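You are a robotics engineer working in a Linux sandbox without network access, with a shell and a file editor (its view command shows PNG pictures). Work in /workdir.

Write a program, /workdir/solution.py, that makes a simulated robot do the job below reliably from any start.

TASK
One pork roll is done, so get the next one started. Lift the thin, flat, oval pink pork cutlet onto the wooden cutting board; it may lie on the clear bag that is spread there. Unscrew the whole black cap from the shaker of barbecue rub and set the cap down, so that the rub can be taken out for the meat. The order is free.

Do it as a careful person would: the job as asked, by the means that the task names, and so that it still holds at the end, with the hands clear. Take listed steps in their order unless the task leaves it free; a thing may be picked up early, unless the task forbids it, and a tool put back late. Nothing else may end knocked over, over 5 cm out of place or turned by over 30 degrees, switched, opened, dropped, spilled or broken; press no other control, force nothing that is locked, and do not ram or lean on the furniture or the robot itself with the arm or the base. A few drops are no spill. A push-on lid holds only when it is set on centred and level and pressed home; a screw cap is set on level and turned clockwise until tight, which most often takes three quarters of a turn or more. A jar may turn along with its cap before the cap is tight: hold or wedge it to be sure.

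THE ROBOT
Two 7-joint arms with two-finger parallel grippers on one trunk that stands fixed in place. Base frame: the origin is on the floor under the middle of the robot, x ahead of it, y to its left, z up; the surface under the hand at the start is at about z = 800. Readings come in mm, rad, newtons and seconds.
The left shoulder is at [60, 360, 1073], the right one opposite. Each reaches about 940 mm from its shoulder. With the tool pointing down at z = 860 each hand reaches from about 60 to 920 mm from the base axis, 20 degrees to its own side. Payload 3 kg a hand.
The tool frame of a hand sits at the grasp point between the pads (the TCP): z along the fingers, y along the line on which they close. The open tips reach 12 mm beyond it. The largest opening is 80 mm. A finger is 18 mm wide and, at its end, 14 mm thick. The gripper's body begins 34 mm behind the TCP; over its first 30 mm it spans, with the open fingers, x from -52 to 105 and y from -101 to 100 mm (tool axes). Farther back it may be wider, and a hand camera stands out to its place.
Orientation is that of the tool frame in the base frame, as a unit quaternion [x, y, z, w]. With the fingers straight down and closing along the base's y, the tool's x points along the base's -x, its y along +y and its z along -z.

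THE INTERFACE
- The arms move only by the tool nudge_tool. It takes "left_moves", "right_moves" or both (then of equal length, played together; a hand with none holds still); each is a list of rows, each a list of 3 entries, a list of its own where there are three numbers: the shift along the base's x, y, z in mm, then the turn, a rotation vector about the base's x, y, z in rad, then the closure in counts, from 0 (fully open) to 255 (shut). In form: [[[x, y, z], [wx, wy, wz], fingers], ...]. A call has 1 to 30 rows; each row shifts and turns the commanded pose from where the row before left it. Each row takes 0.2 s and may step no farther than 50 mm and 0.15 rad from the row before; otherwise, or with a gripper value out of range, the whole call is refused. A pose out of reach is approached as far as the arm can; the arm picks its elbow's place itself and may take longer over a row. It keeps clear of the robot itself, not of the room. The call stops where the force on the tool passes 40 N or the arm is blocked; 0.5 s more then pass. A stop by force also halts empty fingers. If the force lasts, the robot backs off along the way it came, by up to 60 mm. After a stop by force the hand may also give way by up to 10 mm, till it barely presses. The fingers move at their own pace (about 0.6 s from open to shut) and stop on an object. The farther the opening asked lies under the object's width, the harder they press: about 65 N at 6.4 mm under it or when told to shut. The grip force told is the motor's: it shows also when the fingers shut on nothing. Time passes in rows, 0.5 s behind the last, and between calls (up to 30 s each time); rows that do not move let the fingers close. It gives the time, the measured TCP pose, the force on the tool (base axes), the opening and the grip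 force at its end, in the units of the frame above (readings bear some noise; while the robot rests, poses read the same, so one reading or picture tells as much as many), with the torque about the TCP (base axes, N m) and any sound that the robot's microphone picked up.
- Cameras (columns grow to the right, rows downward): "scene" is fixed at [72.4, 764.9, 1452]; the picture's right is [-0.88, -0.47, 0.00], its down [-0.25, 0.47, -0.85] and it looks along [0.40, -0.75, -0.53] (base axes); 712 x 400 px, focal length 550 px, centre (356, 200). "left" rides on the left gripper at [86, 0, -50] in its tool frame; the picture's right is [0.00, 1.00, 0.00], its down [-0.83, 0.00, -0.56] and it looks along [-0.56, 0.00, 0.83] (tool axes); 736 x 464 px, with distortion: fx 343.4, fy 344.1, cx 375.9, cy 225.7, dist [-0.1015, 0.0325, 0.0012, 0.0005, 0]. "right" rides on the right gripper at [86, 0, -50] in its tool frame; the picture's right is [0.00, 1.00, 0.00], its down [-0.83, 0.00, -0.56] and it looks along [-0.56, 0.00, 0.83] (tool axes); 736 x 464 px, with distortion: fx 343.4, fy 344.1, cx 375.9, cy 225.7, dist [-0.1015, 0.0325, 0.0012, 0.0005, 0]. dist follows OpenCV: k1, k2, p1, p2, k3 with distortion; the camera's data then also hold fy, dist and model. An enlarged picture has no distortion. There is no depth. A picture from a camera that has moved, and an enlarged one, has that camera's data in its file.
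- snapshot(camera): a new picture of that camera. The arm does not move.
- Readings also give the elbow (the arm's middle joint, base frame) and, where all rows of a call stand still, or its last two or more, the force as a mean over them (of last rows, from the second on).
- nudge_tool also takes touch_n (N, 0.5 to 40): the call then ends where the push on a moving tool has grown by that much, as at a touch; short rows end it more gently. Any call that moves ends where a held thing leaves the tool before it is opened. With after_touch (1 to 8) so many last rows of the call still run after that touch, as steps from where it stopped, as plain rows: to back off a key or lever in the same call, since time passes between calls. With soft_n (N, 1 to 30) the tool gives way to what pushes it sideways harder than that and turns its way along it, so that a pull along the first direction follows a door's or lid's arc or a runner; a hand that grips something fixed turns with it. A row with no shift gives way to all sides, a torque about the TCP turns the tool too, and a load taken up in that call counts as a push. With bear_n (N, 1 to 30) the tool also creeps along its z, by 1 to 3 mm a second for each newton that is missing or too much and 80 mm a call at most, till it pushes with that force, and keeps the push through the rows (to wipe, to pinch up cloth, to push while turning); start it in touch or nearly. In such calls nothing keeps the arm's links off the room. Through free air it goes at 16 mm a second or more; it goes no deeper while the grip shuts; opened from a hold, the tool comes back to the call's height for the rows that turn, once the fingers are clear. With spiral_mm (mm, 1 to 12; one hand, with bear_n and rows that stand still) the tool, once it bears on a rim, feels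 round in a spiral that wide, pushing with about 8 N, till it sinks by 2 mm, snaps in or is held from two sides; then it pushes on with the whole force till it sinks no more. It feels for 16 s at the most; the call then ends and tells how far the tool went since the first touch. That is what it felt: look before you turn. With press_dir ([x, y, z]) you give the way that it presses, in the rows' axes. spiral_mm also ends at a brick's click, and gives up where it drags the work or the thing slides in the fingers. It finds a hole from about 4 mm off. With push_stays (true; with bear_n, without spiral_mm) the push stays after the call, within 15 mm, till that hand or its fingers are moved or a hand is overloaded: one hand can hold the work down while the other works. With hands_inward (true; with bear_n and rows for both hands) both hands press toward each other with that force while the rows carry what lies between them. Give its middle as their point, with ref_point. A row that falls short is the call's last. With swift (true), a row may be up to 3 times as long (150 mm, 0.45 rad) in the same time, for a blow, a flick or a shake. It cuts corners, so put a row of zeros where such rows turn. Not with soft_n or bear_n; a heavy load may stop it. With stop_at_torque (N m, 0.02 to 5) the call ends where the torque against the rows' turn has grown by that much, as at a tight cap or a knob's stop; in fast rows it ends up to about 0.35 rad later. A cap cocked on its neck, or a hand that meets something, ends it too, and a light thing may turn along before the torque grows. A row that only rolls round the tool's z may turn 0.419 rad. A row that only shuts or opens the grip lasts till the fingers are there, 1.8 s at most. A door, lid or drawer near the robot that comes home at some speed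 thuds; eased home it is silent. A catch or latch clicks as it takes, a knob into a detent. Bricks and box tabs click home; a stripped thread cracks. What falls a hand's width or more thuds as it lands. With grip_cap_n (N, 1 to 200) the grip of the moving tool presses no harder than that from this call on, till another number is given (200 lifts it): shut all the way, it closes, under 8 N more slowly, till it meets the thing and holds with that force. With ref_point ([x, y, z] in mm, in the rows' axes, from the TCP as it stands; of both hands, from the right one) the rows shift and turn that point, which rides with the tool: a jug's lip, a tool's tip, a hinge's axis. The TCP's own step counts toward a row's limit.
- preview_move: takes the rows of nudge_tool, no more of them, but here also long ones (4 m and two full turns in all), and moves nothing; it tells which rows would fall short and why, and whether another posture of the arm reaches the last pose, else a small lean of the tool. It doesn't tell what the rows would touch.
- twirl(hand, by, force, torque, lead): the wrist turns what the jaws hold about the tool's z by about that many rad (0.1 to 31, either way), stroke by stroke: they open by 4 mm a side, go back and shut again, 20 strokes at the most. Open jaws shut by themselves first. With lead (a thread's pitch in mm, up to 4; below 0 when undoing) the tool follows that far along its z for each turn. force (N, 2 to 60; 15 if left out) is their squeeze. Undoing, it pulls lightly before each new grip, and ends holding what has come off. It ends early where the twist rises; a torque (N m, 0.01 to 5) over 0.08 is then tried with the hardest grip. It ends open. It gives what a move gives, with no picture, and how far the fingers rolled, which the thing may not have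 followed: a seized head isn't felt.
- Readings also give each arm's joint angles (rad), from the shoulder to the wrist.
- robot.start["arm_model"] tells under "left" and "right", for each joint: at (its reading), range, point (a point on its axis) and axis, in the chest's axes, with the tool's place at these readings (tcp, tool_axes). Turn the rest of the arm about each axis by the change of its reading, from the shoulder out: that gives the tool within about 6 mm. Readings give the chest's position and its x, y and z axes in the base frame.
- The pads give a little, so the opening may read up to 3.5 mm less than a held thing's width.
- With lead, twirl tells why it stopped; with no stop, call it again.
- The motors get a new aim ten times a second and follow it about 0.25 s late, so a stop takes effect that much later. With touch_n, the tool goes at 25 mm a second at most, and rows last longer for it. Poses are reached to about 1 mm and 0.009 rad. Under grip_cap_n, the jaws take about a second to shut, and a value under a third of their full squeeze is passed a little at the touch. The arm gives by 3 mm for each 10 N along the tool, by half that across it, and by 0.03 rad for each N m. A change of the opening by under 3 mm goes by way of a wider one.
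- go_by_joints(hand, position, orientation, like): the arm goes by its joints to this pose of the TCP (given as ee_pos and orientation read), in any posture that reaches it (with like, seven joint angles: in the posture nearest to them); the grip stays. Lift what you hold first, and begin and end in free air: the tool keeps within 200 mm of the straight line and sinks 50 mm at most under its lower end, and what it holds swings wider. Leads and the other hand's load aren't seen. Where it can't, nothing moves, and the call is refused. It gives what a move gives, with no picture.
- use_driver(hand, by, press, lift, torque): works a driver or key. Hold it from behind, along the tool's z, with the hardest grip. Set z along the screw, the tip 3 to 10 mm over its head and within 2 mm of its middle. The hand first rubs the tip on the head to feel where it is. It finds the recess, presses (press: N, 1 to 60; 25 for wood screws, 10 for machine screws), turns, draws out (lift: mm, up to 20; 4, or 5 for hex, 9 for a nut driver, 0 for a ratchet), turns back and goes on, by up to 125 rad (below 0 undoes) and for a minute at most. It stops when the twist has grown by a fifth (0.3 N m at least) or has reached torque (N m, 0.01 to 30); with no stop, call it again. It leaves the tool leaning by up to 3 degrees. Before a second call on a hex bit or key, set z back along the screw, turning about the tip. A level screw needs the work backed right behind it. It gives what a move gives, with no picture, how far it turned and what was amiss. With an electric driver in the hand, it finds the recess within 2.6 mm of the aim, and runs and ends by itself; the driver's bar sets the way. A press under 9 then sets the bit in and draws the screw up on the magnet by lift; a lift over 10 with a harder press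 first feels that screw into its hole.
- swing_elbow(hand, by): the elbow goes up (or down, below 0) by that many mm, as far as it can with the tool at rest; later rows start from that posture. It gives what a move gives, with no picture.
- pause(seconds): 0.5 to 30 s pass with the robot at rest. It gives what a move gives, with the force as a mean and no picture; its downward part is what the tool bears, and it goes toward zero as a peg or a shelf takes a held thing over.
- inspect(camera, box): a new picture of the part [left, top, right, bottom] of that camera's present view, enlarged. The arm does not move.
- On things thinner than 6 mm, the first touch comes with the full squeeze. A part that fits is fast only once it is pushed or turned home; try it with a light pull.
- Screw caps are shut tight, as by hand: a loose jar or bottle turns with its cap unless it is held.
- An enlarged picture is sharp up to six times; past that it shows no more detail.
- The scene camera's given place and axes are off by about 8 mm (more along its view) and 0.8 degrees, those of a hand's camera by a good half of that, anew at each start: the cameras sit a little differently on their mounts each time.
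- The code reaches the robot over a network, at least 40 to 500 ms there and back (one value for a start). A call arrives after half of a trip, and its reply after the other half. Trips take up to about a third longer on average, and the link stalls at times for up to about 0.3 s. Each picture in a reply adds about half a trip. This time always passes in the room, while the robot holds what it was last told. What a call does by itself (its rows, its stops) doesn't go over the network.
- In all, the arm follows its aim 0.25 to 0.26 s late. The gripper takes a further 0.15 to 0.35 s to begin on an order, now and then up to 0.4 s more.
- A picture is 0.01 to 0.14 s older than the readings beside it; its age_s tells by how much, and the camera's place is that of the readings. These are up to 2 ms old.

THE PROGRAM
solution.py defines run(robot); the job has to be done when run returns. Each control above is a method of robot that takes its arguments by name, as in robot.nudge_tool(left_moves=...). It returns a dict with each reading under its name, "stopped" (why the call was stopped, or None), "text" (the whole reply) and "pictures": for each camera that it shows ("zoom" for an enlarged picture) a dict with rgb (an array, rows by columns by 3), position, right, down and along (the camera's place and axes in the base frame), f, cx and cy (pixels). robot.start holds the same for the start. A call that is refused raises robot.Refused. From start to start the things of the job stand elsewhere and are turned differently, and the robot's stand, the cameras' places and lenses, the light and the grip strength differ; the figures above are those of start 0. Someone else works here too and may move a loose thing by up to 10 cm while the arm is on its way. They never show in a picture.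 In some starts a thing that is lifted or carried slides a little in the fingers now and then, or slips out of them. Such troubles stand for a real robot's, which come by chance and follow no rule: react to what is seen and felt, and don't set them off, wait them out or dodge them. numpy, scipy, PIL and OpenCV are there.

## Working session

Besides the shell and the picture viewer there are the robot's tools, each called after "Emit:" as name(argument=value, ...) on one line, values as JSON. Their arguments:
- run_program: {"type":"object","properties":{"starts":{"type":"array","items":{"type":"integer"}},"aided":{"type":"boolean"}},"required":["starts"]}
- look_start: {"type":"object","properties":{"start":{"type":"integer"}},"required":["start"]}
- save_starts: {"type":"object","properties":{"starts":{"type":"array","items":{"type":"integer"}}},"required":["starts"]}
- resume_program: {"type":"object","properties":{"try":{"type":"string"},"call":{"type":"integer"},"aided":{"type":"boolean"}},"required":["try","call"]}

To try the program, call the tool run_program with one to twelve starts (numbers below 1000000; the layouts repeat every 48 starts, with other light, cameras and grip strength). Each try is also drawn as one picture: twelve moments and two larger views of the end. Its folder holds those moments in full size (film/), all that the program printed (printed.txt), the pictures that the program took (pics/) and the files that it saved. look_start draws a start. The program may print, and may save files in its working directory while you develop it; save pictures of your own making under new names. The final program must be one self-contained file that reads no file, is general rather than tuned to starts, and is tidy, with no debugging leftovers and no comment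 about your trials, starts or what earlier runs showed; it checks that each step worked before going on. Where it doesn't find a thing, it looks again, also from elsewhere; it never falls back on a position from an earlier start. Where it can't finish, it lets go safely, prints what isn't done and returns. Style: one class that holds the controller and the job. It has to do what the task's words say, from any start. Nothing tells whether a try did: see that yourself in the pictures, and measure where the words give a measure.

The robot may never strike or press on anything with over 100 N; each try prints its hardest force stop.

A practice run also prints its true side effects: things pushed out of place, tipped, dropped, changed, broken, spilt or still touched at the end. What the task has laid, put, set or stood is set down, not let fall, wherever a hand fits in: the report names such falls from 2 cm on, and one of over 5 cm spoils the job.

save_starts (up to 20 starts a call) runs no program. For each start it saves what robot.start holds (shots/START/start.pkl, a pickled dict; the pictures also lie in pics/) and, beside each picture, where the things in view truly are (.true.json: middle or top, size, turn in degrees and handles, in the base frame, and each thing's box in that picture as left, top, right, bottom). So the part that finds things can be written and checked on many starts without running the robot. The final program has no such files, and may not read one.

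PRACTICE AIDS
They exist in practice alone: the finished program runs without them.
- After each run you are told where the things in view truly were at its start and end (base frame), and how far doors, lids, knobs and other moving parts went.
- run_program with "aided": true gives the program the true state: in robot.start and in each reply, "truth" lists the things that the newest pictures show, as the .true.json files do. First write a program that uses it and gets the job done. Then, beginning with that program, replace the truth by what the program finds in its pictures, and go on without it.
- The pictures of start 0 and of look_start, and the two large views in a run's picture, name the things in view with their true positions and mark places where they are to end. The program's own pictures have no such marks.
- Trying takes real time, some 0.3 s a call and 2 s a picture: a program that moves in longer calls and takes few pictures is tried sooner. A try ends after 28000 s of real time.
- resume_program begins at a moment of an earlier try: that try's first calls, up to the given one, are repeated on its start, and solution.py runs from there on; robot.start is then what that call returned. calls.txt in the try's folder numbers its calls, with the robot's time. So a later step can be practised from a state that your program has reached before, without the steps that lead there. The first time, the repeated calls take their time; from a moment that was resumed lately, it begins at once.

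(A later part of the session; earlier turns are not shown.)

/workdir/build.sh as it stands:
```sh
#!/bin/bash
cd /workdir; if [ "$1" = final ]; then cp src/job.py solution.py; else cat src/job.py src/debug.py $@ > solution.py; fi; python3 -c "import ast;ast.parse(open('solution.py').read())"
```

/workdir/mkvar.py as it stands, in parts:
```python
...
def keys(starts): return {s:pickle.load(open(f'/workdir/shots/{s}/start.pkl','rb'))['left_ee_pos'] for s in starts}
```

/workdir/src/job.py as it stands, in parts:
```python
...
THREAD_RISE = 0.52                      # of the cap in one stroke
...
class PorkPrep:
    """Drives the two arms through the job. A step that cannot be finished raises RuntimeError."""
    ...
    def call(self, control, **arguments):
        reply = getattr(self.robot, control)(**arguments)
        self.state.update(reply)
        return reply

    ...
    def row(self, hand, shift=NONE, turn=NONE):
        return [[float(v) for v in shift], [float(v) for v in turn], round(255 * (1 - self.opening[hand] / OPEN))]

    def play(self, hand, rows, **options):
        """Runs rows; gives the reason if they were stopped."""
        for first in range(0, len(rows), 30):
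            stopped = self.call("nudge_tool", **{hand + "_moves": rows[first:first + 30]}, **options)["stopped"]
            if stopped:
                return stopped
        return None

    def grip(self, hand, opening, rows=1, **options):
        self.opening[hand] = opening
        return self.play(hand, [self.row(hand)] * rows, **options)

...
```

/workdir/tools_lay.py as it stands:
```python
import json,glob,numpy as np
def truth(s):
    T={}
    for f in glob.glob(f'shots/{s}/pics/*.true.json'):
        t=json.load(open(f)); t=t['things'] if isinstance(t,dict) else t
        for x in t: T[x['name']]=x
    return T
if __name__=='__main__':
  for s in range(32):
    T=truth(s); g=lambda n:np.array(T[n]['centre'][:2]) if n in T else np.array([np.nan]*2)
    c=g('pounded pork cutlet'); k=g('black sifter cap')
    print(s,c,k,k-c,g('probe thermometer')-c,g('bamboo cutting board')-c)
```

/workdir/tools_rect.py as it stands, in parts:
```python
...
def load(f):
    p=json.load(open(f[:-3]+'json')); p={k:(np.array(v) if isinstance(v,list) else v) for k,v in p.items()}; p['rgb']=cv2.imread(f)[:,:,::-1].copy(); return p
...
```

```bash
cd /workdir && ls runs | tail -30; cat runs/015_start9/trace.txt | cut -c1-220
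```

```text
011_start20
011_start7
011_start8
012_start11
012_start13
012_start14
012_start16
012_start7
012_start8
013_start1
013_start12
013_start17
013_start19
013_start2
013_start22
013_start24
013_start27
013_start6
013_start9
014_start5
015_start1
015_start12
015_start17
015_start19
015_start22
015_start24
015_start26
015_start27
015_start6
015_start9
1 1.7 nudge left [399.7, 200.8, 1251.3] [-0.1 21.7] w 79.9 g 0.1 F [-0.7, 0.4, -0.4] Mz -0.03 mg 1.12  
2 3.6 nudge right [399.6, -200.3, 1250.0] [-0.1 21.7] w 79.8 g 0.0 F [0.5, 0.3, -0.8] Mz 0.04 mg 1.12  
3 snap left
4 snap right
5 6.7 nudge left [400.0, 428.2, 1248.6] [-0.1 21.8] w 79.9 g 0.0 F [0.2, -0.4, -1.0] Mz 0.01 mg 1.07  
6 8.6 nudge right [401.6, 30.8, 1250.2] [-0.1 21.8] w 79.8 g 0.1 F [0.2, 0.1, -0.2] Mz 0.01 mg 1.27  
7 snap left
8 snap right
9 11.0 nudge right [579.8, 0.3, 1248.5] [ 0.1 14.5] w 79.8 g 0.0 F [0.1, 1.0, -1.4] Mz -0.01 mg 0.71  
10 13.5 nudge left [598.3, 449.2, 1250.4] [ 0.  14.5] w 79.9 g 0.0 F [0.3, 0.0, 0.2] Mz 0.01 mg 1.25  
11 snap left
12 snap right
   find_board -> {'score': 0.44, 'middle': [836.0, -8.0], 'yaw': -0.03}
   find_shaker -> [252.0, -92.0]
   find_cutlet -> {'score': 1.0, 'place': [399.9, -94.3], 'axis': 1.58}
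> plan_carry
< plan_carry ['right', [678.0, -84.0], 2.28, 886.0]
13 21.6 nudge left [401.8, 520.7, 1220.4] [ 0.2 -0.1] w 79.9 g 0.1 F [0.4, 0.5, -0.2] Mz 0.0 mg 0.81  
14 26.0 nudge right [399.6, -96.8, 1049.8] [-229.4    0. ] w 79.8 g 0.2 F [-1.2, 0.0, -0.5] Mz 0.01 mg 0.55  
15 snap right
   find_shaker -> [252.0, -92.0]
> pinch
16 27.7 nudge right [399.9, -94.0, 1001.2] [-229.4    0. ] w 79.8 g 0.0 F [-0.6, 0.5, 0.1] Mz 0.03 mg 0.5  
17 snap right
   find_cutlet -> {'score': 1.0, 'place': [397.7, -103.9], 'axis': 1.58}
18 29.1 nudge right [398.9, -102.8, 934.0] [-229.4    0. ] w 79.8 g 0.1 F [0.3, 1.0, 0.5] Mz -0.02 mg 0.41  
19 snap right
   find_cutlet -> {'score': 0.99, 'place': [397.4, -102.8], 'axis': 1.58}
20 30.9 nudge right [399.1, -103.5, 842.3] [-229.4    0.1] w 55.0 g 0.0 F [-0.1, -0.2, -0.2] Mz 0.0 mg 0.39  
21 32.9 nudge right [397.1, -103.0, 820.4] [-229.4    0.1] w 55.0 g 0.1 F [0.0, 0.2, 2.2] Mz 0.01 mg 0.4 {'touch_n': 3} ose now lies on the row's line, as far along as the tool got
22 34.2 nudge right [398.6, -101.9, 816.4] [-229.5    0.2] w 55.0 g 0.3 F [-1.6, -0.42, 19.07] Mz -0.02 mg 0.4 {'bear_n': 30} 
   TRUTH pounded pork cutlet [399.0, -96.0, 804.0] -> [399.0, -95.0, 806.0] None None 818.0
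23 40.5 nudge right [399.6, -101.1, 815.2] [-229.7   -0. ] w 0.6 g 39.4 F [0.24, 0.54, 29.71] Mz -0.01 mg 0.41 {'bear_n': 30, 'grip_cap_n': 25} 
   TRUTH pounded pork cutlet [399.0, -95.0, 806.0] -> [395.0, -101.0, 863.0] None None 876.0
24 42.9 nudge right [395.0, -105.7, 885.3] [-229.7   -0.1] w 0.6 g 39.6 F [-0.5, -0.1, -0.7] Mz 0.0 mg 0.38  
> holds_cutlet
25 snap right
   beyond 3351.9963
< holds_cutlet True
< pinch True
> carry
   TRUTH pounded pork cutlet [395.0, -100.0, 863.0] -> [679.0, -79.0, 863.0] None None 876.0
26 46.5 nudge right [678.4, -83.5, 885.7] [-229.7   -0.1] w 0.6 g 40.0 F [0.1, -0.7, -0.9] Mz 0.01 mg 1.1  
   TRUTH pounded pork cutlet [679.0, -79.0, 863.0] -> [679.0, -78.0, 827.0] None None 837.0
27 49.2 nudge right [678.8, -83.5, 842.2] [-229.7   -0. ] w 0.6 g 39.7 F [-0.5, 0.6, 2.8] Mz -0.03 mg 1.03 {'touch_n': 4} 
< carry None
   TRUTH pounded pork cutlet [679.0, -78.0, 827.0] -> [679.0, -78.0, 824.0] None None 830.0
28 50.9 nudge right [678.6, -84.5, 840.3] [-229.5    0.1] w 54.5 g 0.0 F [-0.21, 0.11, 1.82] Mz 0.0 mg 1.03  
29 52.5 nudge right [679.0, -85.8, 1050.5] [-229.5    0.1] w 54.5 g 0.0 F [0.0, 0.4, 0.0] Mz 0.0 mg 1.3  
30 53.6 nudge right [678.8, -85.5, 1050.5] [-229.5    0.1] w 79.4 g 0.1 F [0.0, -0.31, 0.03] Mz 0.0 mg 1.3  
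31 snap right
   find_cutlet -> {'score': 0.99, 'place': [679.0, -86.2], 'axis': 1.8}
32 58.2 nudge right [399.2, -200.0, 1248.9] [-0.2 21.6] w 79.4 g 0.1 F [0.4, 0.1, 0.3] Mz -0.03 mg 1.11  
33 61.3 nudge left [400.8, 201.8, 1248.2] [-0. 22.] w 79.9 g 0.1 F [-0.4, -0.4, 0.2] Mz 0.0 mg 1.12  
34 snap left
35 snap right
36 64.4 nudge left [399.6, 426.6, 1248.7] [-0.1 21.7] w 79.9 g 0.1 F [1.2, 0.1, 0.5] Mz -0.03 mg 1.06  
37 66.4 nudge right [400.4, 30.4, 1249.1] [ 0.2 21.6] w 79.4 g 0.0 F [-0.9, 0.4, -0.7] Mz -0.02 mg 1.28  
38 snap left
39 snap right
   find_shaker -> [252.0, -92.0]
> plan_hold
< plan_hold ['left', 1.09, [0.2, -0.17, 0.16, 2.65, 1.42, 1.57, 0.65]]
> hold_shaker
40 72.9 nudge right [401.6, -519.8, 1221.6] [-0.5  0.5] w 79.4 g 0.0 F [0.0, 0.4, -0.1] Mz -0.03 mg 0.81  
41 76.7 go_by left [322.4, 44.3, 1049.6] [62.5 83. ] w 79.9 g 0.1 F [0.9, -0.1, -0.4] Mz 0.03 mg 0.38  
42 79.8 nudge right [249.2, -89.9, 1050.1] [-27.7  -0.2] w 79.4 g 0.1 F [-0.2, 0.3, 0.0] Mz -0.02 mg 0.31  
43 snap right
   fit_cap -> [263.8, -85.5]
44 86.5 nudge right [253.9, -93.9, 1050.1] [-207.3    0.1] w 79.4 g 0.0 F [0.1, -0.6, -0.8] Mz -0.03 mg 0.28  
45 snap right
   fit_cap -> [259.8, -93.0]
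46 90.1 nudge right [252.2, -93.0, 1049.8] [62.4  0.1] w 79.4 g 0.0 F [0.3, 0.2, -0.1] Mz 0.01 mg 0.29  
47 snap right
   fit_cap -> [258.5, -87.2]
48 91.7 nudge left [293.9, -24.6, 967.1] [62.3 83.3] w 79.9 g 0.0 F [-0.9, 0.5, -0.2] Mz 0.05 mg 0.43  
49 snap right
   fit_cap -> [258.0, -87.0]
50 93.4 nudge left [286.1, -45.7, 883.8] [62.4 82.8] w 79.9 g 0.0 F [-0.6, -0.5, -0.4] Mz -0.02 mg 0.52  
51 snap right
   fit_cap -> [258.0, -87.0]
52 95.5 nudge left [282.8, -47.6, 858.7] [62.8 82.8] w 79.9 g 0.0 F [-0.6, 0.7, 0.1] Mz 0.0 mg 0.55 {'touch_n': 6} 
53 snap right
   fit_cap -> [258.0, -87.2]
54 98.2 nudge left [262.3, -87.1, 857.5] [62.4 83.2] w 79.9 g 0.2 F [1.4, -0.3, 0.3] Mz 0.03 mg 0.59 {'touch_n': 6} 
55 snap right
   fit_cap -> [258.0, -86.8]
56 100.4 nudge left [262.5, -87.1, 857.6] [62.3 83.1] w 52.9 g 67.7 F [-0.12, 0.06, 0.07] Mz 0.02 mg 0.59 {'grip_cap_n': 200} 
57 snap right
   fit_cap -> [258.8, -87.0]
< hold_shaker [262.0, -89.0]
> plan_set_down
< plan_set_down [[342.0, -227.6], 1.61]
> unscrew
58 102.7 nudge right [262.0, -89.4, 983.1] [30.9  0.3] w 79.4 g 0.1 F [-0.4, -1.1, -0.7] Mz -0.02 mg 0.21  
59 105.3 nudge right [261.7, -89.6, 934.3] [31.   0.3] w 79.4 g 0.1 F [-0.5, -0.3, -0.8] Mz 0.03 mg 0.16 {'touch_n': 8} 
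60 107.1 nudge right [261.6, -89.4, 934.5] [31.  0.] w 54.3 g 67.7 F [-0.11, 0.2, 0.36] Mz 0.0 mg 0.15 {'grip_cap_n': 200} 
61 109.1 nudge right [260.8, -89.6, 935.9] [-265.9    0.2] w 53.5 g 63.8 F [1.2, 0.9, 0.0] Mz -0.04 mg 0.14  
62 110.6 nudge right [260.5, -90.1, 936.1] [-266.     0.1] w 53.5 g 64.3 F [-0.63, -1.58, -4.81] Mz -0.06 mg 0.14  
63 111.7 nudge right [261.3, -89.1, 935.7] [-266.     0.3] w 53.5 g 63.9 F [-1.5, -3.2, -0.2] Mz 0.08 mg 0.15  
   TRUTH barbecue rub shaker [262.0, -87.0, 866.0] -> [261.0, -88.0, 867.0] 46.0 3 None
   TRUTH black sifter cap [262.0, -89.0, 926.0] -> [260.0, -91.0, 926.0] 97.0 3 None
64 112.7 nudge right [261.4, -88.9, 934.8] [-266.     0.1] w 69.9 g 0.1 F [-0.86, -0.95, 0.4] Mz 0.02 mg 0.15  
65 114.2 nudge right [261.8, -88.7, 935.0] [30.7  0.2] w 69.9 g 0.1 F [0.1, -0.5, -0.2] Mz 0.03 mg 0.16  
66 116.4 nudge right [261.9, -89.3, 935.1] [30.9  0.2] w 54.4 g 68.4 F [0.49, -0.98, 0.33] Mz -0.05 mg 0.16 {'grip_cap_n': 200} 
   TRUTH barbecue rub shaker [261.0, -88.0, 867.0] -> [262.0, -89.0, 866.0] 46.0 3 None
   TRUTH black sifter cap [259.0, -91.0, 926.0] -> [262.0, -92.0, 927.0] 160.0 3 None
67 117.9 nudge right [261.4, -88.7, 936.0] [-265.8    0.3] w 54.4 g 67.5 F [-4.1, -2.4, 3.5] Mz 0.01 mg 0.14  
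68 119.4 nudge right [261.0, -89.1, 936.3] [-266.2    0.3] w 54.4 g 67.3 F [-0.96, 0.55, -6.2] Mz -0.03 mg 0.14  
69 120.2 nudge right [261.1, -89.0, 936.1] [-266.2    0.5] w 54.4 g 67.6 F [-5.2, -2.8, 3.6] Mz -0.1 mg 0.14  
   TRUTH black sifter cap [262.0, -92.0, 927.0] -> [259.0, -92.0, 927.0] 158.0 3 None
70 121.5 nudge right [261.5, -89.0, 935.1] [-266.2    0.1] w 69.9 g 0.0 F [-0.69, -0.32, 0.56] Mz -0.01 mg 0.15  
71 123.0 nudge right [261.3, -88.7, 935.9] [30.3  0.1] w 69.9 g 0.0 F [-0.4, 0.6, -0.5] Mz 0.01 mg 0.16  
72 124.8 nudge right [262.3, -88.9, 936.1] [30.9  0.2] w 54.3 g 68.0 F [0.63, -2.27, 0.47] Mz 0.02 mg 0.16 {'grip_cap_n': 200} 
   TRUTH black sifter cap [259.0, -91.0, 927.0] -> [262.0, -92.0, 928.0] -139.0 3 None
73 126.3 nudge right [261.5, -88.1, 936.6] [-266.1    0.3] w 54.3 g 68.0 F [-0.9, 0.7, 0.7] Mz -0.01 mg 0.14  
74 127.8 nudge right [261.5, -88.6, 937.2] [-266.3    0.3] w 54.4 g 67.6 F [-1.22, 0.3, -6.38] Mz -0.1 mg 0.14  
75 128.6 nudge right [261.8, -88.2, 936.7] [-266.3    0.3] w 54.4 g 67.3 F [-2.1, 2.9, -0.5] Mz -0.03 mg 0.14  
   TRUTH black sifter cap [262.0, -92.0, 928.0] -> [259.0, -92.0, 928.0] -140.0 3 None
76 129.9 nudge right [261.9, -88.3, 936.7] [-266.4    0. ] w 70.3 g 0.1 F [-0.9, 0.05, -0.3] Mz -0.03 mg 0.15  
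77 131.4 nudge right [262.0, -88.1, 936.1] [30.5 -0.1] w 70.3 g 0.1 F [0.0, 0.3, 0.2] Mz 0.01 mg 0.16  
78 133.2 nudge right [262.2, -89.5, 935.8] [30.9 -0.1] w 54.8 g 68.0 F [1.05, -1.8, 0.78] Mz 0.03 mg 0.15 {'grip_cap_n': 200} 
   TRUTH barbecue rub shaker [260.0, -89.0, 867.0] -> [262.0, -89.0, 867.0] 46.0 3 None
   TRUTH black sifter cap [259.0, -91.0, 928.0] -> [262.0, -93.0, 928.0] -77.0 3 None
79 134.6 nudge right [261.7, -88.4, 936.5] [-266.1    0.1] w 54.8 g 68.1 F [-0.1, 2.9, 0.0] Mz -0.1 mg 0.14  
80 136.1 nudge right [261.4, -89.2, 936.8] [-266.1    0.2] w 54.4 g 67.1 F [-1.31, 1.9, -6.15] Mz -0.08 mg 0.14  
81 136.9 nudge right [261.8, -88.1, 936.6] [-266.     0.4] w 54.4 g 67.0 F [-1.6, 3.3, 0.0] Mz 0.03 mg 0.14  
   TRUTH black sifter cap [262.0, -92.0, 928.0] -> [259.0, -92.0, 928.0] -78.0 3 None
82 138.7 nudge right [261.5, -87.8, 936.6] [-266.2    0.1] w 69.9 g 0.1 F [-0.96, 0.06, -0.03] Mz -0.04 mg 0.14  
83 140.3 nudge right [261.9, -88.5, 936.2] [30.5 -0.3] w 69.9 g 0.1 F [0.5, 0.3, -1.0] Mz 0.0 mg 0.15  
84 142.0 nudge right [261.9, -88.8, 936.0] [30.7  0. ] w 55.2 g 67.9 F [0.78, -2.2, 0.64] Mz 0.03 mg 0.16 {'grip_cap_n': 200} 
   TRUTH black sifter cap [259.0, -91.0, 928.0] -> [261.0, -92.0, 930.0] -15.0 3 None
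85 143.5 nudge right [261.2, -88.3, 937.4] [-265.8    0.2] w 55.2 g 68.0 F [-3.5, -0.1, 1.5] Mz -0.03 mg 0.15  
86 145.1 nudge right [261.3, -88.6, 938.7] [-265.9    0.2] w 55.2 g 67.6 F [-3.29, 0.93, -0.82] Mz -0.04 mg 0.15  
   TRUTH black sifter cap [261.0, -92.0, 931.0] -> [262.0, -92.0, 959.0] -16.0 3 None
87 146.9 nudge right [261.8, -88.4, 966.7] [-266.2    0.2] w 55.2 g 68.0 F [0.8, -0.6, 0.1] Mz -0.05 mg 0.18 {'touch_n': 6} 
< unscrew None
> set_cap_down
   TRUTH black sifter cap [262.0, -92.0, 959.0] -> [262.0, -92.0, 979.0] -16.0 3 None
88 147.8 nudge right [261.9, -88.2, 986.4] [-266.2    0.2] w 55.2 g 67.9 F [0.9, 0.0, -0.2] Mz -0.03 mg 0.21  
   TRUTH black sifter cap [262.0, -92.0, 979.0] -> [340.0, -230.0, 978.0] -17.0 3 None
89 149.9 nudge right [340.0, -226.2, 985.9] [-267.4    0. ] w 55.2 g 68.3 F [-0.2, 0.0, 0.5] Mz -0.04 mg 0.12  
   TRUTH black sifter cap [340.0, -230.0, 978.0] -> [343.0, -233.0, 837.0] -17.0 3 None
90 151.8 nudge right [342.9, -229.8, 844.6] [-267.4   -0.2] w 55.2 g 68.0 F [-1.2, 0.3, -0.7] Mz -0.01 mg 0.04  
   TRUTH black sifter cap [343.0, -233.0, 837.0] -> [343.0, -232.0, 813.0] -17.0 3 None
91 154.2 nudge right [343.4, -228.4, 820.4] [-267.4    0. ] w 55.2 g 67.2 F [0.0, 0.0, 1.1] Mz -0.02 mg 0.05 {'touch_n': 3} ose now lies on the row's line, as far along as the tool got
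   TRUTH black sifter cap [343.0, -232.0, 813.0] -> [344.0, -234.0, 811.0] -17.0 0 None
92 155.5 nudge right [343.4, -228.4, 820.4] [-267.4    0. ] w 79.9 g 0.1 F [0.2, -0.22, 0.11] Mz 0.04 mg 0.05  
93 157.4 nudge right [342.1, -227.6, 1047.7] [-267.4    0. ] w 79.9 g 0.0 F [-0.5, 0.0, 0.3] Mz 0.01 mg 0.23  
94 snap right
   find_loose_cap -> [340.0, -240.0]
< set_cap_down None
95 161.2 nudge right [402.4, -520.6, 1222.6] [ 0.  -0.3] w 79.9 g 0.1 F [0.2, 0.7, -0.6] Mz 0.04 mg 0.8  
> release_shaker
   TRUTH barbecue rub shaker [261.0, -89.0, 867.0] -> [276.0, -88.0, 868.0] 29.0 6 None
96 162.5 nudge left [262.1, -87.5, 858.7] [62.4 83.4] w 79.9 g 0.0 F [-0.6, -0.21, 0.89] Mz 0.0 mg 0.59  
   TRUTH barbecue rub shaker [276.0, -88.0, 868.0] -> [279.0, -81.0, 865.0] 43.0 0 None
97 164.0 nudge left [282.8, -48.2, 866.0] [62.4 83.3] w 79.9 g 0.0 F [-0.4, -1.3, 0.3] Mz 0.01 mg 0.54  
98 166.1 nudge left [314.2, 16.3, 1050.5] [62.5 83.3] w 79.9 g 0.1 F [-0.5, -0.3, -0.2] Mz 0.0 mg 0.39  
99 169.6 go_by left [399.9, 519.7, 1219.7] [-0.2  0.1] w 79.9 g 0.0 F [-0.1, 0.8, -0.5] Mz -0.01 mg 0.82  
< release_shaker None
```

```bash
cd /workdir && cat runs/015_start9/printed.txt; ls runs/015_start9; python3 tools_lay.py | head -50; sed -n '/> plan_hold/,$p' runs/015_start17/trace.txt | cut -c1-220 | head -60
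```

```text
Done: laying the cutlet on the board.
Done: taking the cap off.
calls.txt
film
film.png
log.json
pics
printed.txt
solution.py
trace.txt
0 [399. 104.] [361. -56.] [ -38. -160.] [ 106. -319.] [441.  83.]
1 [399. 404.] [220. 170.] [-179. -234.] [ 106. -319.] [nan nan]
2 [399. 254.] [296. 105.] [-103. -149.] [ 106. -319.] [nan nan]
3 [399. 304.] [410. 162.] [  11. -142.] [ 106. -319.] [nan nan]
4 [399. 204.] [436.  43.] [  37. -161.] [ 106. -319.] [nan nan]
5 [399. 204.] [350. -11.] [ -49. -215.] [ 106. -319.] [nan nan]
6 [449.  54.] [312.  53.] [-137.   -1.] [ 106. -319.] [nan nan]
7 [399. 304.] [321. -79.] [ -78. -383.] [ 106. -319.] [nan nan]
8 [499. 404.] [383. 106.] [-116. -298.] [ 106. -319.] [nan nan]
9 [399. -96.] [261. -89.] [-138.    7.] [ 106. -319.] [nan nan]
10 [499. 204.] [523. -93.] [  24. -297.] [ 106. -319.] [nan nan]
11 [399. 304.] [228.   5.] [-171. -299.] [ 106. -319.] [nan nan]
12 [399. 304.] [316. 224.] [-83. -80.] [ 106. -319.] [nan nan]
13 [499. 204.] [505. -85.] [   6. -289.] [ 106. -319.] [nan nan]
14 [399. 304.] [363.   7.] [ -36. -297.] [ 106. -319.] [nan nan]
15 [399. 404.] [418. 168.] [  19. -236.] [ 106. -319.] [nan nan]
16 [399. 304.] [354. -32.] [ -45. -336.] [ 106. -319.] [nan nan]
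17 [499. 204.] [537.  -2.] [  38. -206.] [ 106. -319.] [nan nan]
18 [499. 204.] [397.  73.] [-102. -131.] [ 106. -319.] [nan nan]
19 [399. 304.] [464. 161.] [  65. -143.] [ 106. -319.] [nan nan]
20 [399. 304.] [313. -59.] [ -86. -363.] [ 106. -319.] [nan nan]
21 [399. 204.] [326. -58.] [ -73. -262.] [ 106. -319.] [nan nan]
22 [449. -46.] [ 277. -145.] [-172.  -99.] [ 106. -319.] [441.  83.]
23 [449.  54.] [276. -90.] [-173. -144.] [ 106. -319.] [nan nan]
24 [399. 204.] [ 382. -217.] [ -17. -421.] [ 106. -319.] [nan nan]
25 [449. -46.] [ 311. -192.] [-138. -146.] [ 106. -319.] [441.  83.]
26 [449. 154.] [500.  39.] [  51. -115.] [ 106. -319.] [nan nan]
27 [399. 504.] [285. 115.] [-114. -389.] [ 106. -319.] [nan nan]
28 [499. 204.] [528.  20.] [  29. -184.] [ 106. -319.] [nan nan]
29 [499. 404.] [355.  89.] [-144. -315.] [ 106. -319.] [nan nan]
30 [449. 254.] [301.  41.] [-148. -213.] [ 106. -319.] [nan nan]
31 [499. 204.] [373. -70.] [-126. -274.] [ 106. -319.] [nan nan]
> plan_hold
< plan_hold ['left', 1.75, [0.05, -0.07, 0.03, 2.54, 1.7, 1.32, 0.67]]
> hold_shaker
40 64.7 nudge right [399.1, -518.4, 1222.4] [-0.   0.1] w 79.9 g 0.1 F [0.5, -0.2, 0.2] Mz -0.03 mg 0.81  
41 68.0 go_by left [508.9, 146.5, 1049.4] [-260.   83.] w 79.7 g 0.2 F [-0.1, -0.6, 0.6] Mz 0.01 mg 0.49  
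42 71.9 nudge right [537.6, -5.7, 1047.8] [10.2 -0.2] w 79.9 g 0.0 F [0.5, -0.3, -0.1] Mz 0.01 mg 1.11  
43 snap right
   fit_cap -> [538.8, -6.5]
44 77.7 nudge right [534.4, -2.9, 1050.5] [-170.     0.1] w 79.9 g 0.0 F [0.5, -0.6, 0.0] Mz 0.04 mg 1.02  
45 snap right
   fit_cap -> [534.5, 3.8]
46 81.1 nudge right [535.2, -3.8, 1050.4] [-260.    -0.1] w 79.9 g 0.1 F [1.2, 0.0, -0.2] Mz -0.01 mg 1.11  
47 snap right
   fit_cap -> [541.8, 0.5]
48 82.5 nudge left [524.5, 69.9, 967.8] [-260.2   83. ] w 79.7 g 0.1 F [-0.8, 0.9, 1.2] Mz -0.02 mg 0.61  
49 snap right
   fit_cap -> [541.8, 0.5]
50 84.0 nudge left [527.3, 46.7, 883.6] [-259.7   83. ] w 79.7 g 0.0 F [-0.7, 0.1, 0.5] Mz 0.0 mg 0.7  
51 snap right
   fit_cap -> [541.8, 0.8]
52 85.8 nudge left [528.6, 45.5, 857.8] [-260.2   83.1] w 79.7 g 0.1 F [0.1, -0.3, 0.9] Mz 0.01 mg 0.74 {'touch_n': 6} 
53 snap right
   fit_cap -> [541.8, 0.8]
   TRUTH barbecue rub shaker [537.0, -2.0, 865.0] -> [488.0, -24.0, 865.0] 149.0 0 None
   TRUTH black sifter cap [537.0, -2.0, 925.0] -> [488.0, -24.0, 925.0] 149.0 0 None
54 89.5 nudge left [530.7, 34.4, 857.6] [ 4.5 82.8] w 79.7 g 0.1 F [0.0, 0.6, 0.2] Mz 0.0 mg 0.23 {'touch_n': 6} 
55 90.5 nudge left [529.2, 34.5, 857.8] [ 3.9 83. ] w 79.7 g 0.0 F [-0.7, 0.3, 0.2] Mz 0.03 mg 0.22 {'touch_n': 6} 
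56 snap right
   fit_cap -> None
< hold_shaker None
> release_shaker
57 91.4 nudge left [529.4, 34.4, 857.9] [ 4.  82.9] w 79.7 g 0.0 F [0.09, -0.06, 0.22] Mz -0.01 mg 0.22  
58 92.4 nudge left [529.8, 34.4, 857.8] [ 4.  82.8] w 79.7 g 0.1 F [-0.4, -0.2, -1.4] Mz -0.07 mg 0.2  
59 93.4 nudge left [530.6, 35.3, 858.9] [ 3.9 82.7] w 79.7 g 0.1 F [0.1, 0.1, 0.1] Mz -0.01 mg 0.19  
> let_go
60 94.9 nudge right [534.9, -3.6, 1050.3] [-260.    -0.1] w 79.9 g 0.0 F [0.2, -0.04, -0.01] Mz -0.03 mg 1.11  
61 99.0 nudge right [401.5, -520.2, 1218.2] [0.  0.2] w 79.9 g 0.0 F [0.5, 0.7, 0.3] Mz 0.0 mg 0.79  
> release_shaker
62 99.8 nudge left [530.5, 35.4, 858.9] [ 3.9 82.7] w 79.7 g 0.0 F [-0.04, -0.01, -0.1] Mz -0.01 mg 0.2  
63 100.6 nudge left [531.2, 35.8, 858.9] [ 4.  82.7] w 79.7 g 0.0 F [0.4, 0.3, 0.2] Mz 0.02 mg 0.18  
64 101.6 nudge left [531.1, 35.9, 859.0] [ 4.  82.7] w 79.7 g 0.1 F [-0.1, -0.1, 0.2] Mz 0.02 mg 0.18  
< let_go None
```

```bash
cd /workdir && sed -n '55,70p;92,99p' runs/015_start9/calls.txt | cut -c1-400; ls runs/015_start9/film runs/015_start9/pics | head -80
```

```text
55 98.3 s snapshot
56 100.4 s nudge_tool
57 100.7 s snapshot
58 102.7 s nudge_tool
59 105.3 s nudge_tool
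60 107.1 s nudge_tool
61 109.1 s nudge_tool
62 110.6 s nudge_tool
63 111.7 s nudge_tool
64 112.7 s nudge_tool
65 114.2 s nudge_tool
66 116.4 s nudge_tool
67 117.9 s nudge_tool
68 119.4 s nudge_tool
69 120.2 s nudge_tool
70 121.5 s nudge_tool
92 155.5 s nudge_tool
93 157.4 s nudge_tool
94 157.6 s snapshot
95 161.2 s nudge_tool
96 162.5 s nudge_tool
97 164.0 s nudge_tool
98 166.1 s nudge_tool
99 169.6 s go_by_joints
runs/015_start9/film:
00_0s.png
01_14s.png
02_33s.png
03_47s.png
04_58s.png
05_73s.png
06_92s.png
07_105s.png
08_118s.png
09_133s.png
10_157s.png
11_170s.png

runs/015_start9/pics:
000_left.json
000_left.png
000_right.json
000_right.png
000_scene.json
000_scene.png
003_left.json
003_left.png
004_right.json
004_right.png
008_left.json
008_left.png
009_right.json
009_right.png
013_left.json
013_left.png
014_right.json
014_right.png
018_right.json
018_right.png
021_right.json
021_right.png
023_right.json
023_right.png
031_right.json
031_right.png
039_right.json
039_right.png
043_left.json
043_left.png
044_right.json
044_right.png
048_left.json
048_left.png
049_right.json
049_right.png
055_right.json
055_right.png
058_right.json
058_right.png
060_right.json
060_right.png
063_right.json
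063_right.png
065_right.json
065_right.png
067_right.json
067_right.png
070_right.json
070_right.png
072_right.json
072_right.png
117_right.json
117_right.png
```

```bash
cd /workdir && for s in 1 6 12 19 22 24 26 27; do echo "== $s"; grep -n "TRUTH barbecue" runs/015_start$s/trace.txt | cut -c1-200; done
```

```text
== 1
== 6
92:   TRUTH barbecue rub shaker [312.0, 53.0, 865.0] -> [314.0, 54.0, 866.0] -5.0 0 None
109:   TRUTH barbecue rub shaker [313.0, 53.0, 866.0] -> [315.0, 54.0, 866.0] -5.0 0 None
115:   TRUTH barbecue rub shaker [315.0, 53.0, 866.0] -> [313.0, 54.0, 866.0] -5.0 0 None
118:   TRUTH barbecue rub shaker [313.0, 54.0, 866.0] -> [315.0, 53.0, 866.0] -5.0 1 None
124:   TRUTH barbecue rub shaker [317.0, 52.0, 867.0] -> [315.0, 53.0, 867.0] -6.0 1 None
132:   TRUTH barbecue rub shaker [316.0, 53.0, 868.0] -> [315.0, 54.0, 867.0] -6.0 0 None
159:   TRUTH barbecue rub shaker [315.0, 54.0, 867.0] -> [315.0, 53.0, 865.0] -6.0 0 None
== 12
96:   TRUTH barbecue rub shaker [316.0, 224.0, 865.0] -> [314.0, 224.0, 866.0] 8.0 0 None
== 19
106:   TRUTH barbecue rub shaker [463.0, 161.0, 867.0] -> [464.0, 162.0, 866.0] 78.0 0 None
== 22
149:   TRUTH barbecue rub shaker [277.0, -145.0, 867.0] -> [277.0, -145.0, 865.0] -21.0 0 None
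== 24
99:   TRUTH barbecue rub shaker [382.0, -217.0, 866.0] -> [383.0, -218.0, 867.0] 145.0 0 None
== 26
== 27
99:   TRUTH barbecue rub shaker [285.0, 115.0, 865.0] -> [284.0, 116.0, 866.0] -83.0 0 None
```

```bash
cd /workdir && cat > exp/e9.py <<'EOF'

def run(robot):
    P = PorkPrep(robot)
    P.opening['left'] = 0
    def show(tag):
        s = P.state
        t = s.get('truth') or []
        t = t.get('things', []) if isinstance(t, dict) else t
        tt = {x['name']: x for x in t}
        a = tt.get('barbecue rub shaker', {}); b = tt.get('black sifter cap', {})
        print(tag, 'L', s['left_ee_pos'], s['left_contact_force'], s['left_moment'], s['left_gripper_width'], '| R', s['right_ee_pos'], s['right_contact_force'], s['right_moment'], s['right_gripper_width'], '|', a.get('centre'), a.get('yaw'), a.get('tilt'), b.get('centre'), b.get('yaw'))
    show('start')
    P.grip('right', 0, grip_cap_n=200); show('grip')
    for i in range(22):
        P.play('right', [P.row('right', (0, 0, THREAD_RISE / 22), (0, 0, 0.05))]); show('turn %d' % i)
    P.play('right', [P.row('right', (0, 0, 3))] + [P.row('right')] * 3); show('pull')
    P.play('right', [P.row('right', (0, 0, -3))]); show('back')
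    P.grip('right', 70); show('open')
EOF
./build.sh exp/e9.py; python3 - <<'EOF'
import pickle,glob
d=pickle.load(open(sorted(glob.glob('/workdir/shots/*/start.pkl'))[0],'rb'))
print(d.keys())
print(d['arm_model']['right'])
EOF
```

```text
dict_keys(['stopped', 'text', 'clock', 'left_ee_pos', 'left_orientation', 'left_contact_force', 'left_moment', 'left_gripper_width', 'left_grip_force', 'left_joint angles', 'left_elbow', 'right_ee_pos', 'right_orientation', 'right_contact_force', 'right_moment', 'right_gripper_width', 'right_grip_force', 'right_joint angles', 'right_elbow', 'chest position', 'chest axes', 'pictures', 'arm_model'])
{'at': [0.22689, -0.34208, 0.12706, 2.26038, 0.04538, 1.22103, 0.33091], 'range': [[-2.86234, 2.86234], [-1.72788, 1.72788], [-2.86234, 2.86234], [0.10472, 3.03687], [-2.86234, 2.86234], [-0.57596, 3.12414], [-3.64774, 2.07694]], 'point': [[60.0, -360.0, 0.0], [60.0, -360.0, 0.0], [-43.3, -383.8, 297.7], [29.5, -356.3, 325.1], [396.1, -226.3, 271.0], [396.1, -226.3, 271.0], [479.3, -197.7, 164.0]], 'axis': [[0.0, 0.0, 1.0], [-0.2249, 0.9744, 0.0], [-0.3269, -0.0754, 0.9421], [-0.3394, 0.9397, -0.0425], [0.8884, 0.3054, -0.3427], [-0.3251, 0.9457, 0.0], [0.0, 0.0, -1.0]], 'slides': [False, False, False, False, False, False, False], 'tcp': [479.3, -197.7, 64.0], 'tool_axes': [[-1.0, -0.0001, 0.0], [-0.0001, 1.0, 0.0], [0.0, 0.0, -1.0]]}
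```

Emit:
resume_program(try="015_start9", call=59, aided=true)

```text
start 9: the program ran to its end; ended at 127 s after 26 calls; force stops 0; side effects: rub shaker is still touched; picture: runs/016_start9/film.png
truly, at the start (base frame, mm): pounded pork cutlet middle [399.0, -96.0, 804.0]; cutting board top [840.0, -13.0, 820.0], turned -90.0 degrees; barbecue rub shaker middle [261.0, -89.0, 865.0], turned 38.0 degrees; sauce flip lid middle [659.0, -380.0, 991.0], turned to -0.0 degrees (shut 0.0, open 150.0); shaker flap middle [267.0, -87.0, 947.0], turned to 62.0 degrees (shut 0.0, open 130.0); black sifter cap middle [261.0, -89.0, 925.0], turned 38.0 degrees; barbecue sauce bottle middle [660.0, -380.0, 893.0], turned -90.0 degrees; button middle [505.0, -330.0, 817.0], slid to -0.0 (shut 0.0, open 2.0); probe thermometer middle [505.0, -415.0, 808.0], turned -90.0 degrees; pastry brush middle [575.0, -460.0, 806.0], turned -90.0 degrees; steel sauce bowl middle [690.0, -485.0, 826.0], turned -90.0 degrees; slab of sliced bacon middle [604.0, 174.0, 826.0]; bacon wrapper middle [596.0, 198.0, 818.0]; tongs middle [517.0, -686.0, 815.0], turned -90.0 degrees
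truly, at the end (base frame, mm): pounded pork cutlet middle [679.0, -78.0, 824.0]; cutting board top [840.0, -13.0, 820.0], turned -90.0 degrees; barbecue rub shaker middle [262.0, -88.0, 866.0], turned 43.0 degrees; black sifter cap middle [261.0, -89.0, 926.0], turned 98.0 degrees; shaker flap middle [262.0, -82.0, 948.0], turned to 61.9 degrees (shut 0.0, open 130.0); button middle [505.0, -330.0, 817.0], slid to -0.0 (shut 0.0, open 2.0); probe thermometer middle [505.0, -415.0, 808.0], turned -90.0 degrees; slab of sliced bacon middle [604.0, 174.0, 826.0]; bacon wrapper middle [596.0, 198.0, 818.0]
truly, parts that move: sauce flip lid turns from 0 (shut) to 150 (open) degrees: -0 at the start, -0 to -0 on the way, -0 at the end; shaker flap turns from 0 (shut) to 130 (open) degrees: 62 at the start, 61.9 to 62 on the way, 61.9 at the end; button slides from 0 (shut) to 2 (open) mm: -0 at the start, -0 to -0 on the way, -0 at the end
] [-2.7, -1.4, 3.4] [-0.02, 0.05, -0.05] 53.9 | [262.0, -87.0, 866.0] 44.0 1 [262.0, -88.0, 925.0] 73.0
turn 13 L [262.5, -86.8, 857.8] [2.8, 1.6, 0.3] [-0.18, 0.07, 0.12] 52.4 | R [261.2, -88.7, 936.9] [-1.5, -1.1, 3.3] [0.0, 0.0, -0.05] 53.9 | [262.0, -87.0, 866.0] 44.0 1 [262.0, -88.0, 925.0] 76.0
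turn 14 L [262.6, -86.9, 857.8] [3.1, 1.9, 0.9] [-0.2, 0.15, 0.06] 52.4 | R [261.5, -88.8, 936.9] [-1.5, -1.6, 3.5] [-0.02, 0.05, -0.06] 53.9 | [262.0, -87.0, 866.0] 44.0 1 [262.0, -88.0, 925.0] 79.0
turn 15 L [262.6, -86.9, 857.8] [2.9, 3.0, 1.0] [-0.36, 0.26, 0.09] 52.4 | R [261.7, -88.8, 936.9] [-4.0, -2.7, 5.2] [-0.05, -0.01, -0.07] 53.9 | [262.0, -87.0, 866.0] 44.0 1 [262.0, -88.0, 925.0] 81.0
turn 16 L [262.6, -86.7, 857.7] [2.7, 1.8, 0.1] [-0.19, 0.21, 0.06] 52.4 | R [261.6, -88.6, 936.9] [-1.4, -2.1, 3.7] [0.0, 0.0, -0.06] 53.9 | [262.0, -87.0, 866.0] 44.0 1 [262.0, -88.0, 925.0] 84.0
turn 17 L [262.4, -86.7, 857.8] [2.6, 1.5, -0.4] [-0.19, 0.15, 0.08] 52.4 | R [261.5, -88.8, 937.1] [-1.9, -1.9, 3.2] [-0.01, 0.02, -0.05] 53.9 | [262.0, -87.0, 866.0] 44.0 1 [262.0, -88.0, 925.0] 87.0
turn 18 L [262.2, -86.8, 857.7] [0.8, 1.3, -0.7] [-0.2, 0.16, 0.06] 52.4 | R [261.5, -88.9, 937.1] [-1.6, -2.3, 3.5] [0.0, -0.01, -0.05] 53.9 | [262.0, -87.0, 866.0] 44.0 1 [262.0, -88.0, 925.0] 90.0
turn 19 L [262.2, -86.7, 857.6] [1.5, 2.5, -0.3] [-0.18, 0.19, 0.03] 52.4 | R [261.5, -88.8, 937.1] [-0.7, -2.2, 5.5] [-0.07, 0.0, -0.05] 53.9 | [262.0, -87.0, 866.0] 44.0 1 [262.0, -88.0, 925.0] 93.0
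turn 20 L [262.2, -86.8, 857.7] [0.3, 3.5, -1.1] [-0.16, 0.24, 0.05] 52.4 | R [261.4, -88.9, 937.2] [-2.1, -2.3, 4.3] [0.01, -0.08, -0.05] 53.9 | [262.0, -87.0, 866.0] 44.0 1 [261.0, -88.0, 926.0] 96.0
turn 21 L [262.3, -86.9, 857.7] [0.2, 1.9, -0.1] [-0.14, 0.25, 0.03] 52.4 | R [261.8, -89.1, 937.2] [-1.2, -0.7, 3.1] [-0.04, -0.11, 0.0] 53.9 | [262.0, -87.0, 866.0] 44.0 1 [262.0, -88.0, 926.0] 99.0
pull L [262.4, -86.7, 858.4] [0.5, 1.7, 4.7] [-0.26, 0.26, 0.02] 52.4 | R [262.0, -88.6, 937.9] [-0.3, -2.8, -4.8] [0.01, -0.27, 0.03] 53.9 | [262.0, -87.0, 866.0] 43.0 1 [262.0, -88.0, 926.0] 98.0
back L [262.0, -86.8, 857.8] [0.2, 1.5, -0.2] [-0.07, 0.16, 0.04] 52.4 | R [261.4, -88.6, 937.0] [0.8, -1.8, -0.5] [-0.1, -0.17, 0.0] 53.9 | [262.0, -87.0, 866.0] 43.0 1 [261.0, -88.0, 926.0] 98.0
open L [262.1, -87.6, 857.7] [0.7, -0.1, -0.2] [-0.03, 0.04, 0.0] 52.4 | R [261.3, -88.7, 936.1] [0.9, 0.7, 0.1] [-0.01, -0.01, 0.02] 70.1 | [262.0, -88.0, 866.0] 43.0 1 [261.0, -89.0, 926.0] 98.0
```

```bash
cd /workdir && head -16 runs/016_start9/printed.txt | cut -c1-260
```

```text
start L [262.1, -87.2, 857.5] [-0.9, 0.3, -0.4] [-0.04, 0.01, -0.03] 53.2 | R [261.7, -89.5, 936.1] [-0.8, -1.2, -0.4] [-0.01, 0.01, 0.01] 79.8 | [261.0, -89.0, 866.0] 38.0 0 [261.0, -89.0, 925.0] 38.0
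grip L [262.3, -87.3, 857.5] [0.3, -1.3, -0.7] [0.02, 0.05, -0.03] 53.2 | R [261.5, -89.2, 936.3] [-0.9, 0.0, 0.5] [0.0, 0.0, 0.0] 54.2 | [261.0, -89.0, 866.0] 38.0 0 [262.0, -89.0, 925.0] 38.0
turn 0 L [262.4, -87.5, 857.5] [-0.3, -0.1, -0.5] [-0.05, 0.0, 0.65] 53.2 | R [261.7, -89.2, 936.4] [0.3, -0.1, 0.2] [-0.02, -0.01, -0.64] 54.2 | [262.0, -89.0, 866.0] 39.0 0 [262.0, -89.0, 925.0] 40.0
turn 1 L [262.1, -87.8, 857.5] [-1.2, -1.8, -0.7] [-0.01, 0.04, 0.6] 52.7 | R [261.6, -88.6, 936.4] [0.5, 0.5, 3.3] [0.03, 0.0, -0.6] 54.2 | [262.0, -88.0, 866.0] 43.0 0 [262.0, -89.0, 925.0] 43.0
turn 2 L [262.7, -87.7, 857.6] [0.3, -0.8, 1.3] [-0.13, 0.11, 0.86] 52.5 | R [261.8, -88.8, 936.5] [-0.5, 0.6, 3.3] [0.1, -0.01, -0.84] 54.2 | [262.0, -88.0, 866.0] 45.0 1 [262.0, -89.0, 925.0] 45.0
turn 3 L [262.9, -87.3, 857.7] [1.9, -0.8, 0.3] [-0.2, 0.18, 1.04] 52.5 | R [261.5, -88.9, 936.5] [-2.2, 0.0, 0.3] [0.16, 0.03, -1.02] 53.9 | [263.0, -88.0, 866.0] 45.0 1 [262.0, -88.0, 925.0] 45.0
turn 4 L [262.6, -87.2, 857.7] [1.4, 0.3, 0.8] [-0.12, 0.19, 1.08] 52.3 | R [261.3, -89.1, 936.6] [-0.7, -0.7, 0.0] [0.07, -0.05, -1.11] 53.9 | [262.0, -88.0, 866.0] 45.0 1 [262.0, -88.0, 925.0] 48.0
turn 5 L [262.8, -87.1, 857.8] [1.6, -0.2, 1.2] [-0.14, 0.09, 1.04] 52.4 | R [261.3, -89.0, 936.6] [-1.7, -1.4, 2.0] [0.02, -0.01, -1.12] 53.9 | [262.0, -88.0, 866.0] 45.0 1 [262.0, -88.0, 925.0] 51.0
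turn 6 L [262.9, -86.9, 857.8] [1.6, -0.6, 0.5] [-0.21, 0.21, 0.9] 52.4 | R [261.5, -88.7, 936.6] [-2.2, -0.2, 2.2] [0.03, 0.04, -0.94] 53.9 | [263.0, -87.0, 866.0] 45.0 1 [262.0, -88.0, 925.0] 54.0
turn 7 L [262.9, -87.1, 857.8] [3.1, 0.4, 0.2] [-0.15, 0.17, 0.77] 52.4 | R [261.5, -89.0, 936.7] [-1.6, -1.5, 2.8] [-0.04, -0.03, -0.82] 53.9 | [263.0, -88.0, 866.0] 45.0 1 [262.0, -88.0, 925.0] 57.0
turn 8 L [262.8, -87.1, 857.8] [3.0, 0.1, 0.7] [-0.15, 0.14, 0.66] 52.4 | R [261.4, -89.0, 936.7] [-1.6, -0.5, 3.0] [-0.04, -0.01, -0.64] 53.9 | [263.0, -88.0, 866.0] 45.0 1 [262.0, -88.0, 925.0] 61.0
turn 9 L [262.7, -86.9, 857.8] [2.2, 1.9, 0.7] [-0.21, 0.12, 0.54] 52.4 | R [261.3, -88.9, 936.8] [-2.0, -1.9, 2.8] [0.03, 0.02, -0.51] 53.9 | [262.0, -87.0, 866.0] 44.0 1 [262.0, -88.0, 925.0] 64.0
turn 10 L [262.7, -86.7, 857.8] [2.8, 2.1, 0.4] [-0.29, 0.18, 0.34] 52.4 | R [261.3, -88.4, 936.7] [-2.5, -3.3, 3.8] [-0.01, 0.05, -0.32] 53.9 | [262.0, -87.0, 866.0] 44.0 1 [262.0, -88.0, 925.0] 67.0
turn 11 L [262.5, -86.7, 857.8] [1.9, 2.1, 0.1] [-0.19, 0.11, 0.19] 52.4 | R [261.2, -88.5, 936.8] [-2.5, -2.1, 3.8] [-0.01, 0.0, -0.17] 53.9 | [262.0, -87.0, 866.0] 44.0 1 [262.0, -88.0, 925.0] 70.0
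turn 12 L [262.6, -86.8, 857.8] [3.4, 1.5, 0.6] [-0.19, 0.15, 0.06] 52.4 | R [261.4, -88.7, 936.8] [-2.7, -1.4, 3.4] [-0.02, 0.05, -0.05] 53.9 | [262.0, -87.0, 866.0] 44.0 1 [262.0, -88.0, 925.0] 73.0
turn 13 L [262.5, -86.8, 857.8] [2.8, 1.6, 0.3] [-0.18, 0.07, 0.12] 52.4 | R [261.2, -88.7, 936.9] [-1.5, -1.1, 3.3] [0.0, 0.0, -0.05] 53.9 | [262.0, -87.0, 866.0] 44.0 1 [262.0, -88.0, 925.0] 76.0
```

```bash
cd /workdir && cat > exp/e9b.py <<'EOF'

def run(robot):
    P = PorkPrep(robot)
    P.opening['left'] = 0
    def show(tag):
        s = P.state
        t = s.get('truth') or []
        t = t.get('things', []) if isinstance(t, dict) else t
        tt = {x['name']: x for x in t}
        a = tt.get('barbecue rub shaker', {})
        print(tag, s['left_ee_pos'], s.get('left_mean force'), s['left_moment'], s['left_gripper_width'], s['left_grip_force'], '|', a.get('centre'), a.get('yaw'), a.get('tilt'))
    P.call('snapshot', camera='left')
    P.grip('left', 0, 2); show('start')
    for cap in (20, 8, 2):
        P.grip('left', 0, 2, grip_cap_n=cap); show('cap %d' % cap)
    for w in (57, 61, 66, 80):
        P.grip('left', w, 2); show('w %d' % w)
EOF
./build.sh exp/e9b.py
```

```text
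(no output)
```

Emit:
resume_program(try="015_start9", call=95, aided=true)

```text
start 9: the program ran to its end; ended at 167 s after 9 calls; force stops 0; side effects: none; picture: runs/017_start9/film.png
truly, at the start (base frame, mm): pounded pork cutlet middle [399.0, -96.0, 804.0]; cutting board top [840.0, -13.0, 820.0], turned -90.0 degrees; barbecue rub shaker middle [261.0, -89.0, 865.0], turned 38.0 degrees; sauce flip lid middle [659.0, -380.0, 991.0], turned to -0.0 degrees (shut 0.0, open 150.0); shaker flap middle [267.0, -87.0, 947.0], turned to 62.0 degrees (shut 0.0, open 130.0); black sifter cap middle [261.0, -89.0, 925.0], turned 38.0 degrees; barbecue sauce bottle middle [660.0, -380.0, 893.0], turned -90.0 degrees; button middle [505.0, -330.0, 817.0], slid to -0.0 (shut 0.0, open 2.0); probe thermometer middle [505.0, -415.0, 808.0], turned -90.0 degrees; pastry brush middle [575.0, -460.0, 806.0], turned -90.0 degrees; steel sauce bowl middle [690.0, -485.0, 826.0], turned -90.0 degrees; slab of sliced bacon middle [604.0, 174.0, 826.0]; bacon wrapper middle [596.0, 198.0, 818.0]; tongs middle [517.0, -686.0, 815.0], turned -90.0 degrees
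truly, at the end (base frame, mm): pounded pork cutlet middle [679.0, -78.0, 824.0]; cutting board top [840.0, -13.0, 820.0], turned -90.0 degrees; barbecue rub shaker middle [263.0, -86.0, 865.0], turned 44.0 degrees; black sifter cap middle [343.0, -230.0, 811.0], turned -12.0 degrees; shaker flap middle [349.0, -233.0, 834.0], turned to 61.9 degrees (shut 0.0, open 130.0); button middle [505.0, -330.0, 817.0], slid to -0.0 (shut 0.0, open 2.0); probe thermometer middle [505.0, -415.0, 808.0], turned -90.0 degrees; sauce flip lid middle [659.0, -380.0, 991.0], turned to -0.0 degrees (shut 0.0, open 150.0); slab of sliced bacon middle [604.0, 174.0, 826.0]; bacon wrapper middle [596.0, 198.0, 818.0]; barbecue sauce bottle middle [660.0, -380.0, 893.0], turned -90.0 degrees
truly, parts that move: sauce flip lid turns from 0 (shut) to 150 (open) degrees: -0 at the start, -0 to -0 on the way, -0 at the end; shaker flap turns from 0 (shut) to 130 (open) degrees: 62 at the start, 61.9 to 62 on the way, 61.9 at the end; button slides from 0 (shut) to 2 (open) mm: -0 at the start, -0 to -0 on the way, -0 at the end
start [262.1, -87.2, 857.9] [-0.32, -0.16, 0.18] [-0.01, 0.02, -0.03] 52.7 64.3 | [262.0, -88.0, 866.0] 44.0 2
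cap 20 [262.1, -87.2, 857.9] [0.05, 0.11, 0.23] [-0.04, -0.03, 0.0] 52.8 22.9 | [262.0, -88.0, 866.0] 44.0 2
cap 8 [262.0, -87.2, 857.9] [-0.07, 0.14, -0.05] [0.03, 0.01, 0.03] 53.2 8.8 | [262.0, -88.0, 866.0] 44.0 2
cap 2 [262.0, -87.2, 857.9] [-0.09, 0.14, 0.11] [0.0, 0.01, 0.0] 53.2 7.0 | [262.0, -88.0, 866.0] 44.0 2
w 57 [262.0, -87.2, 857.9] [0.29, -0.28, 0.1] [0.0, -0.01, 0.0] 57.0 0.1 | [263.0, -86.0, 865.0] 44.0 0
w 61 [262.0, -87.2, 857.9] [-0.03, -0.11, 0.3] [-0.04, -0.02, -0.03] 61.2 0.1 | [263.0, -86.0, 865.0] 44.0 0
w 66 [262.0, -87.2, 857.9] [-0.01, 0.01, 0.19] [0.0, 0.05, 0.05] 66.2 0.0 | [263.0, -86.0, 865.0] 44.0 0
w 80 [262.0, -87.2, 857.9] [-0.19, 0.16, 0.09] [0.01, 0.01, 0.0] 80.1 0.1 | [263.0, -86.0, 865.0] 44.0 0
```

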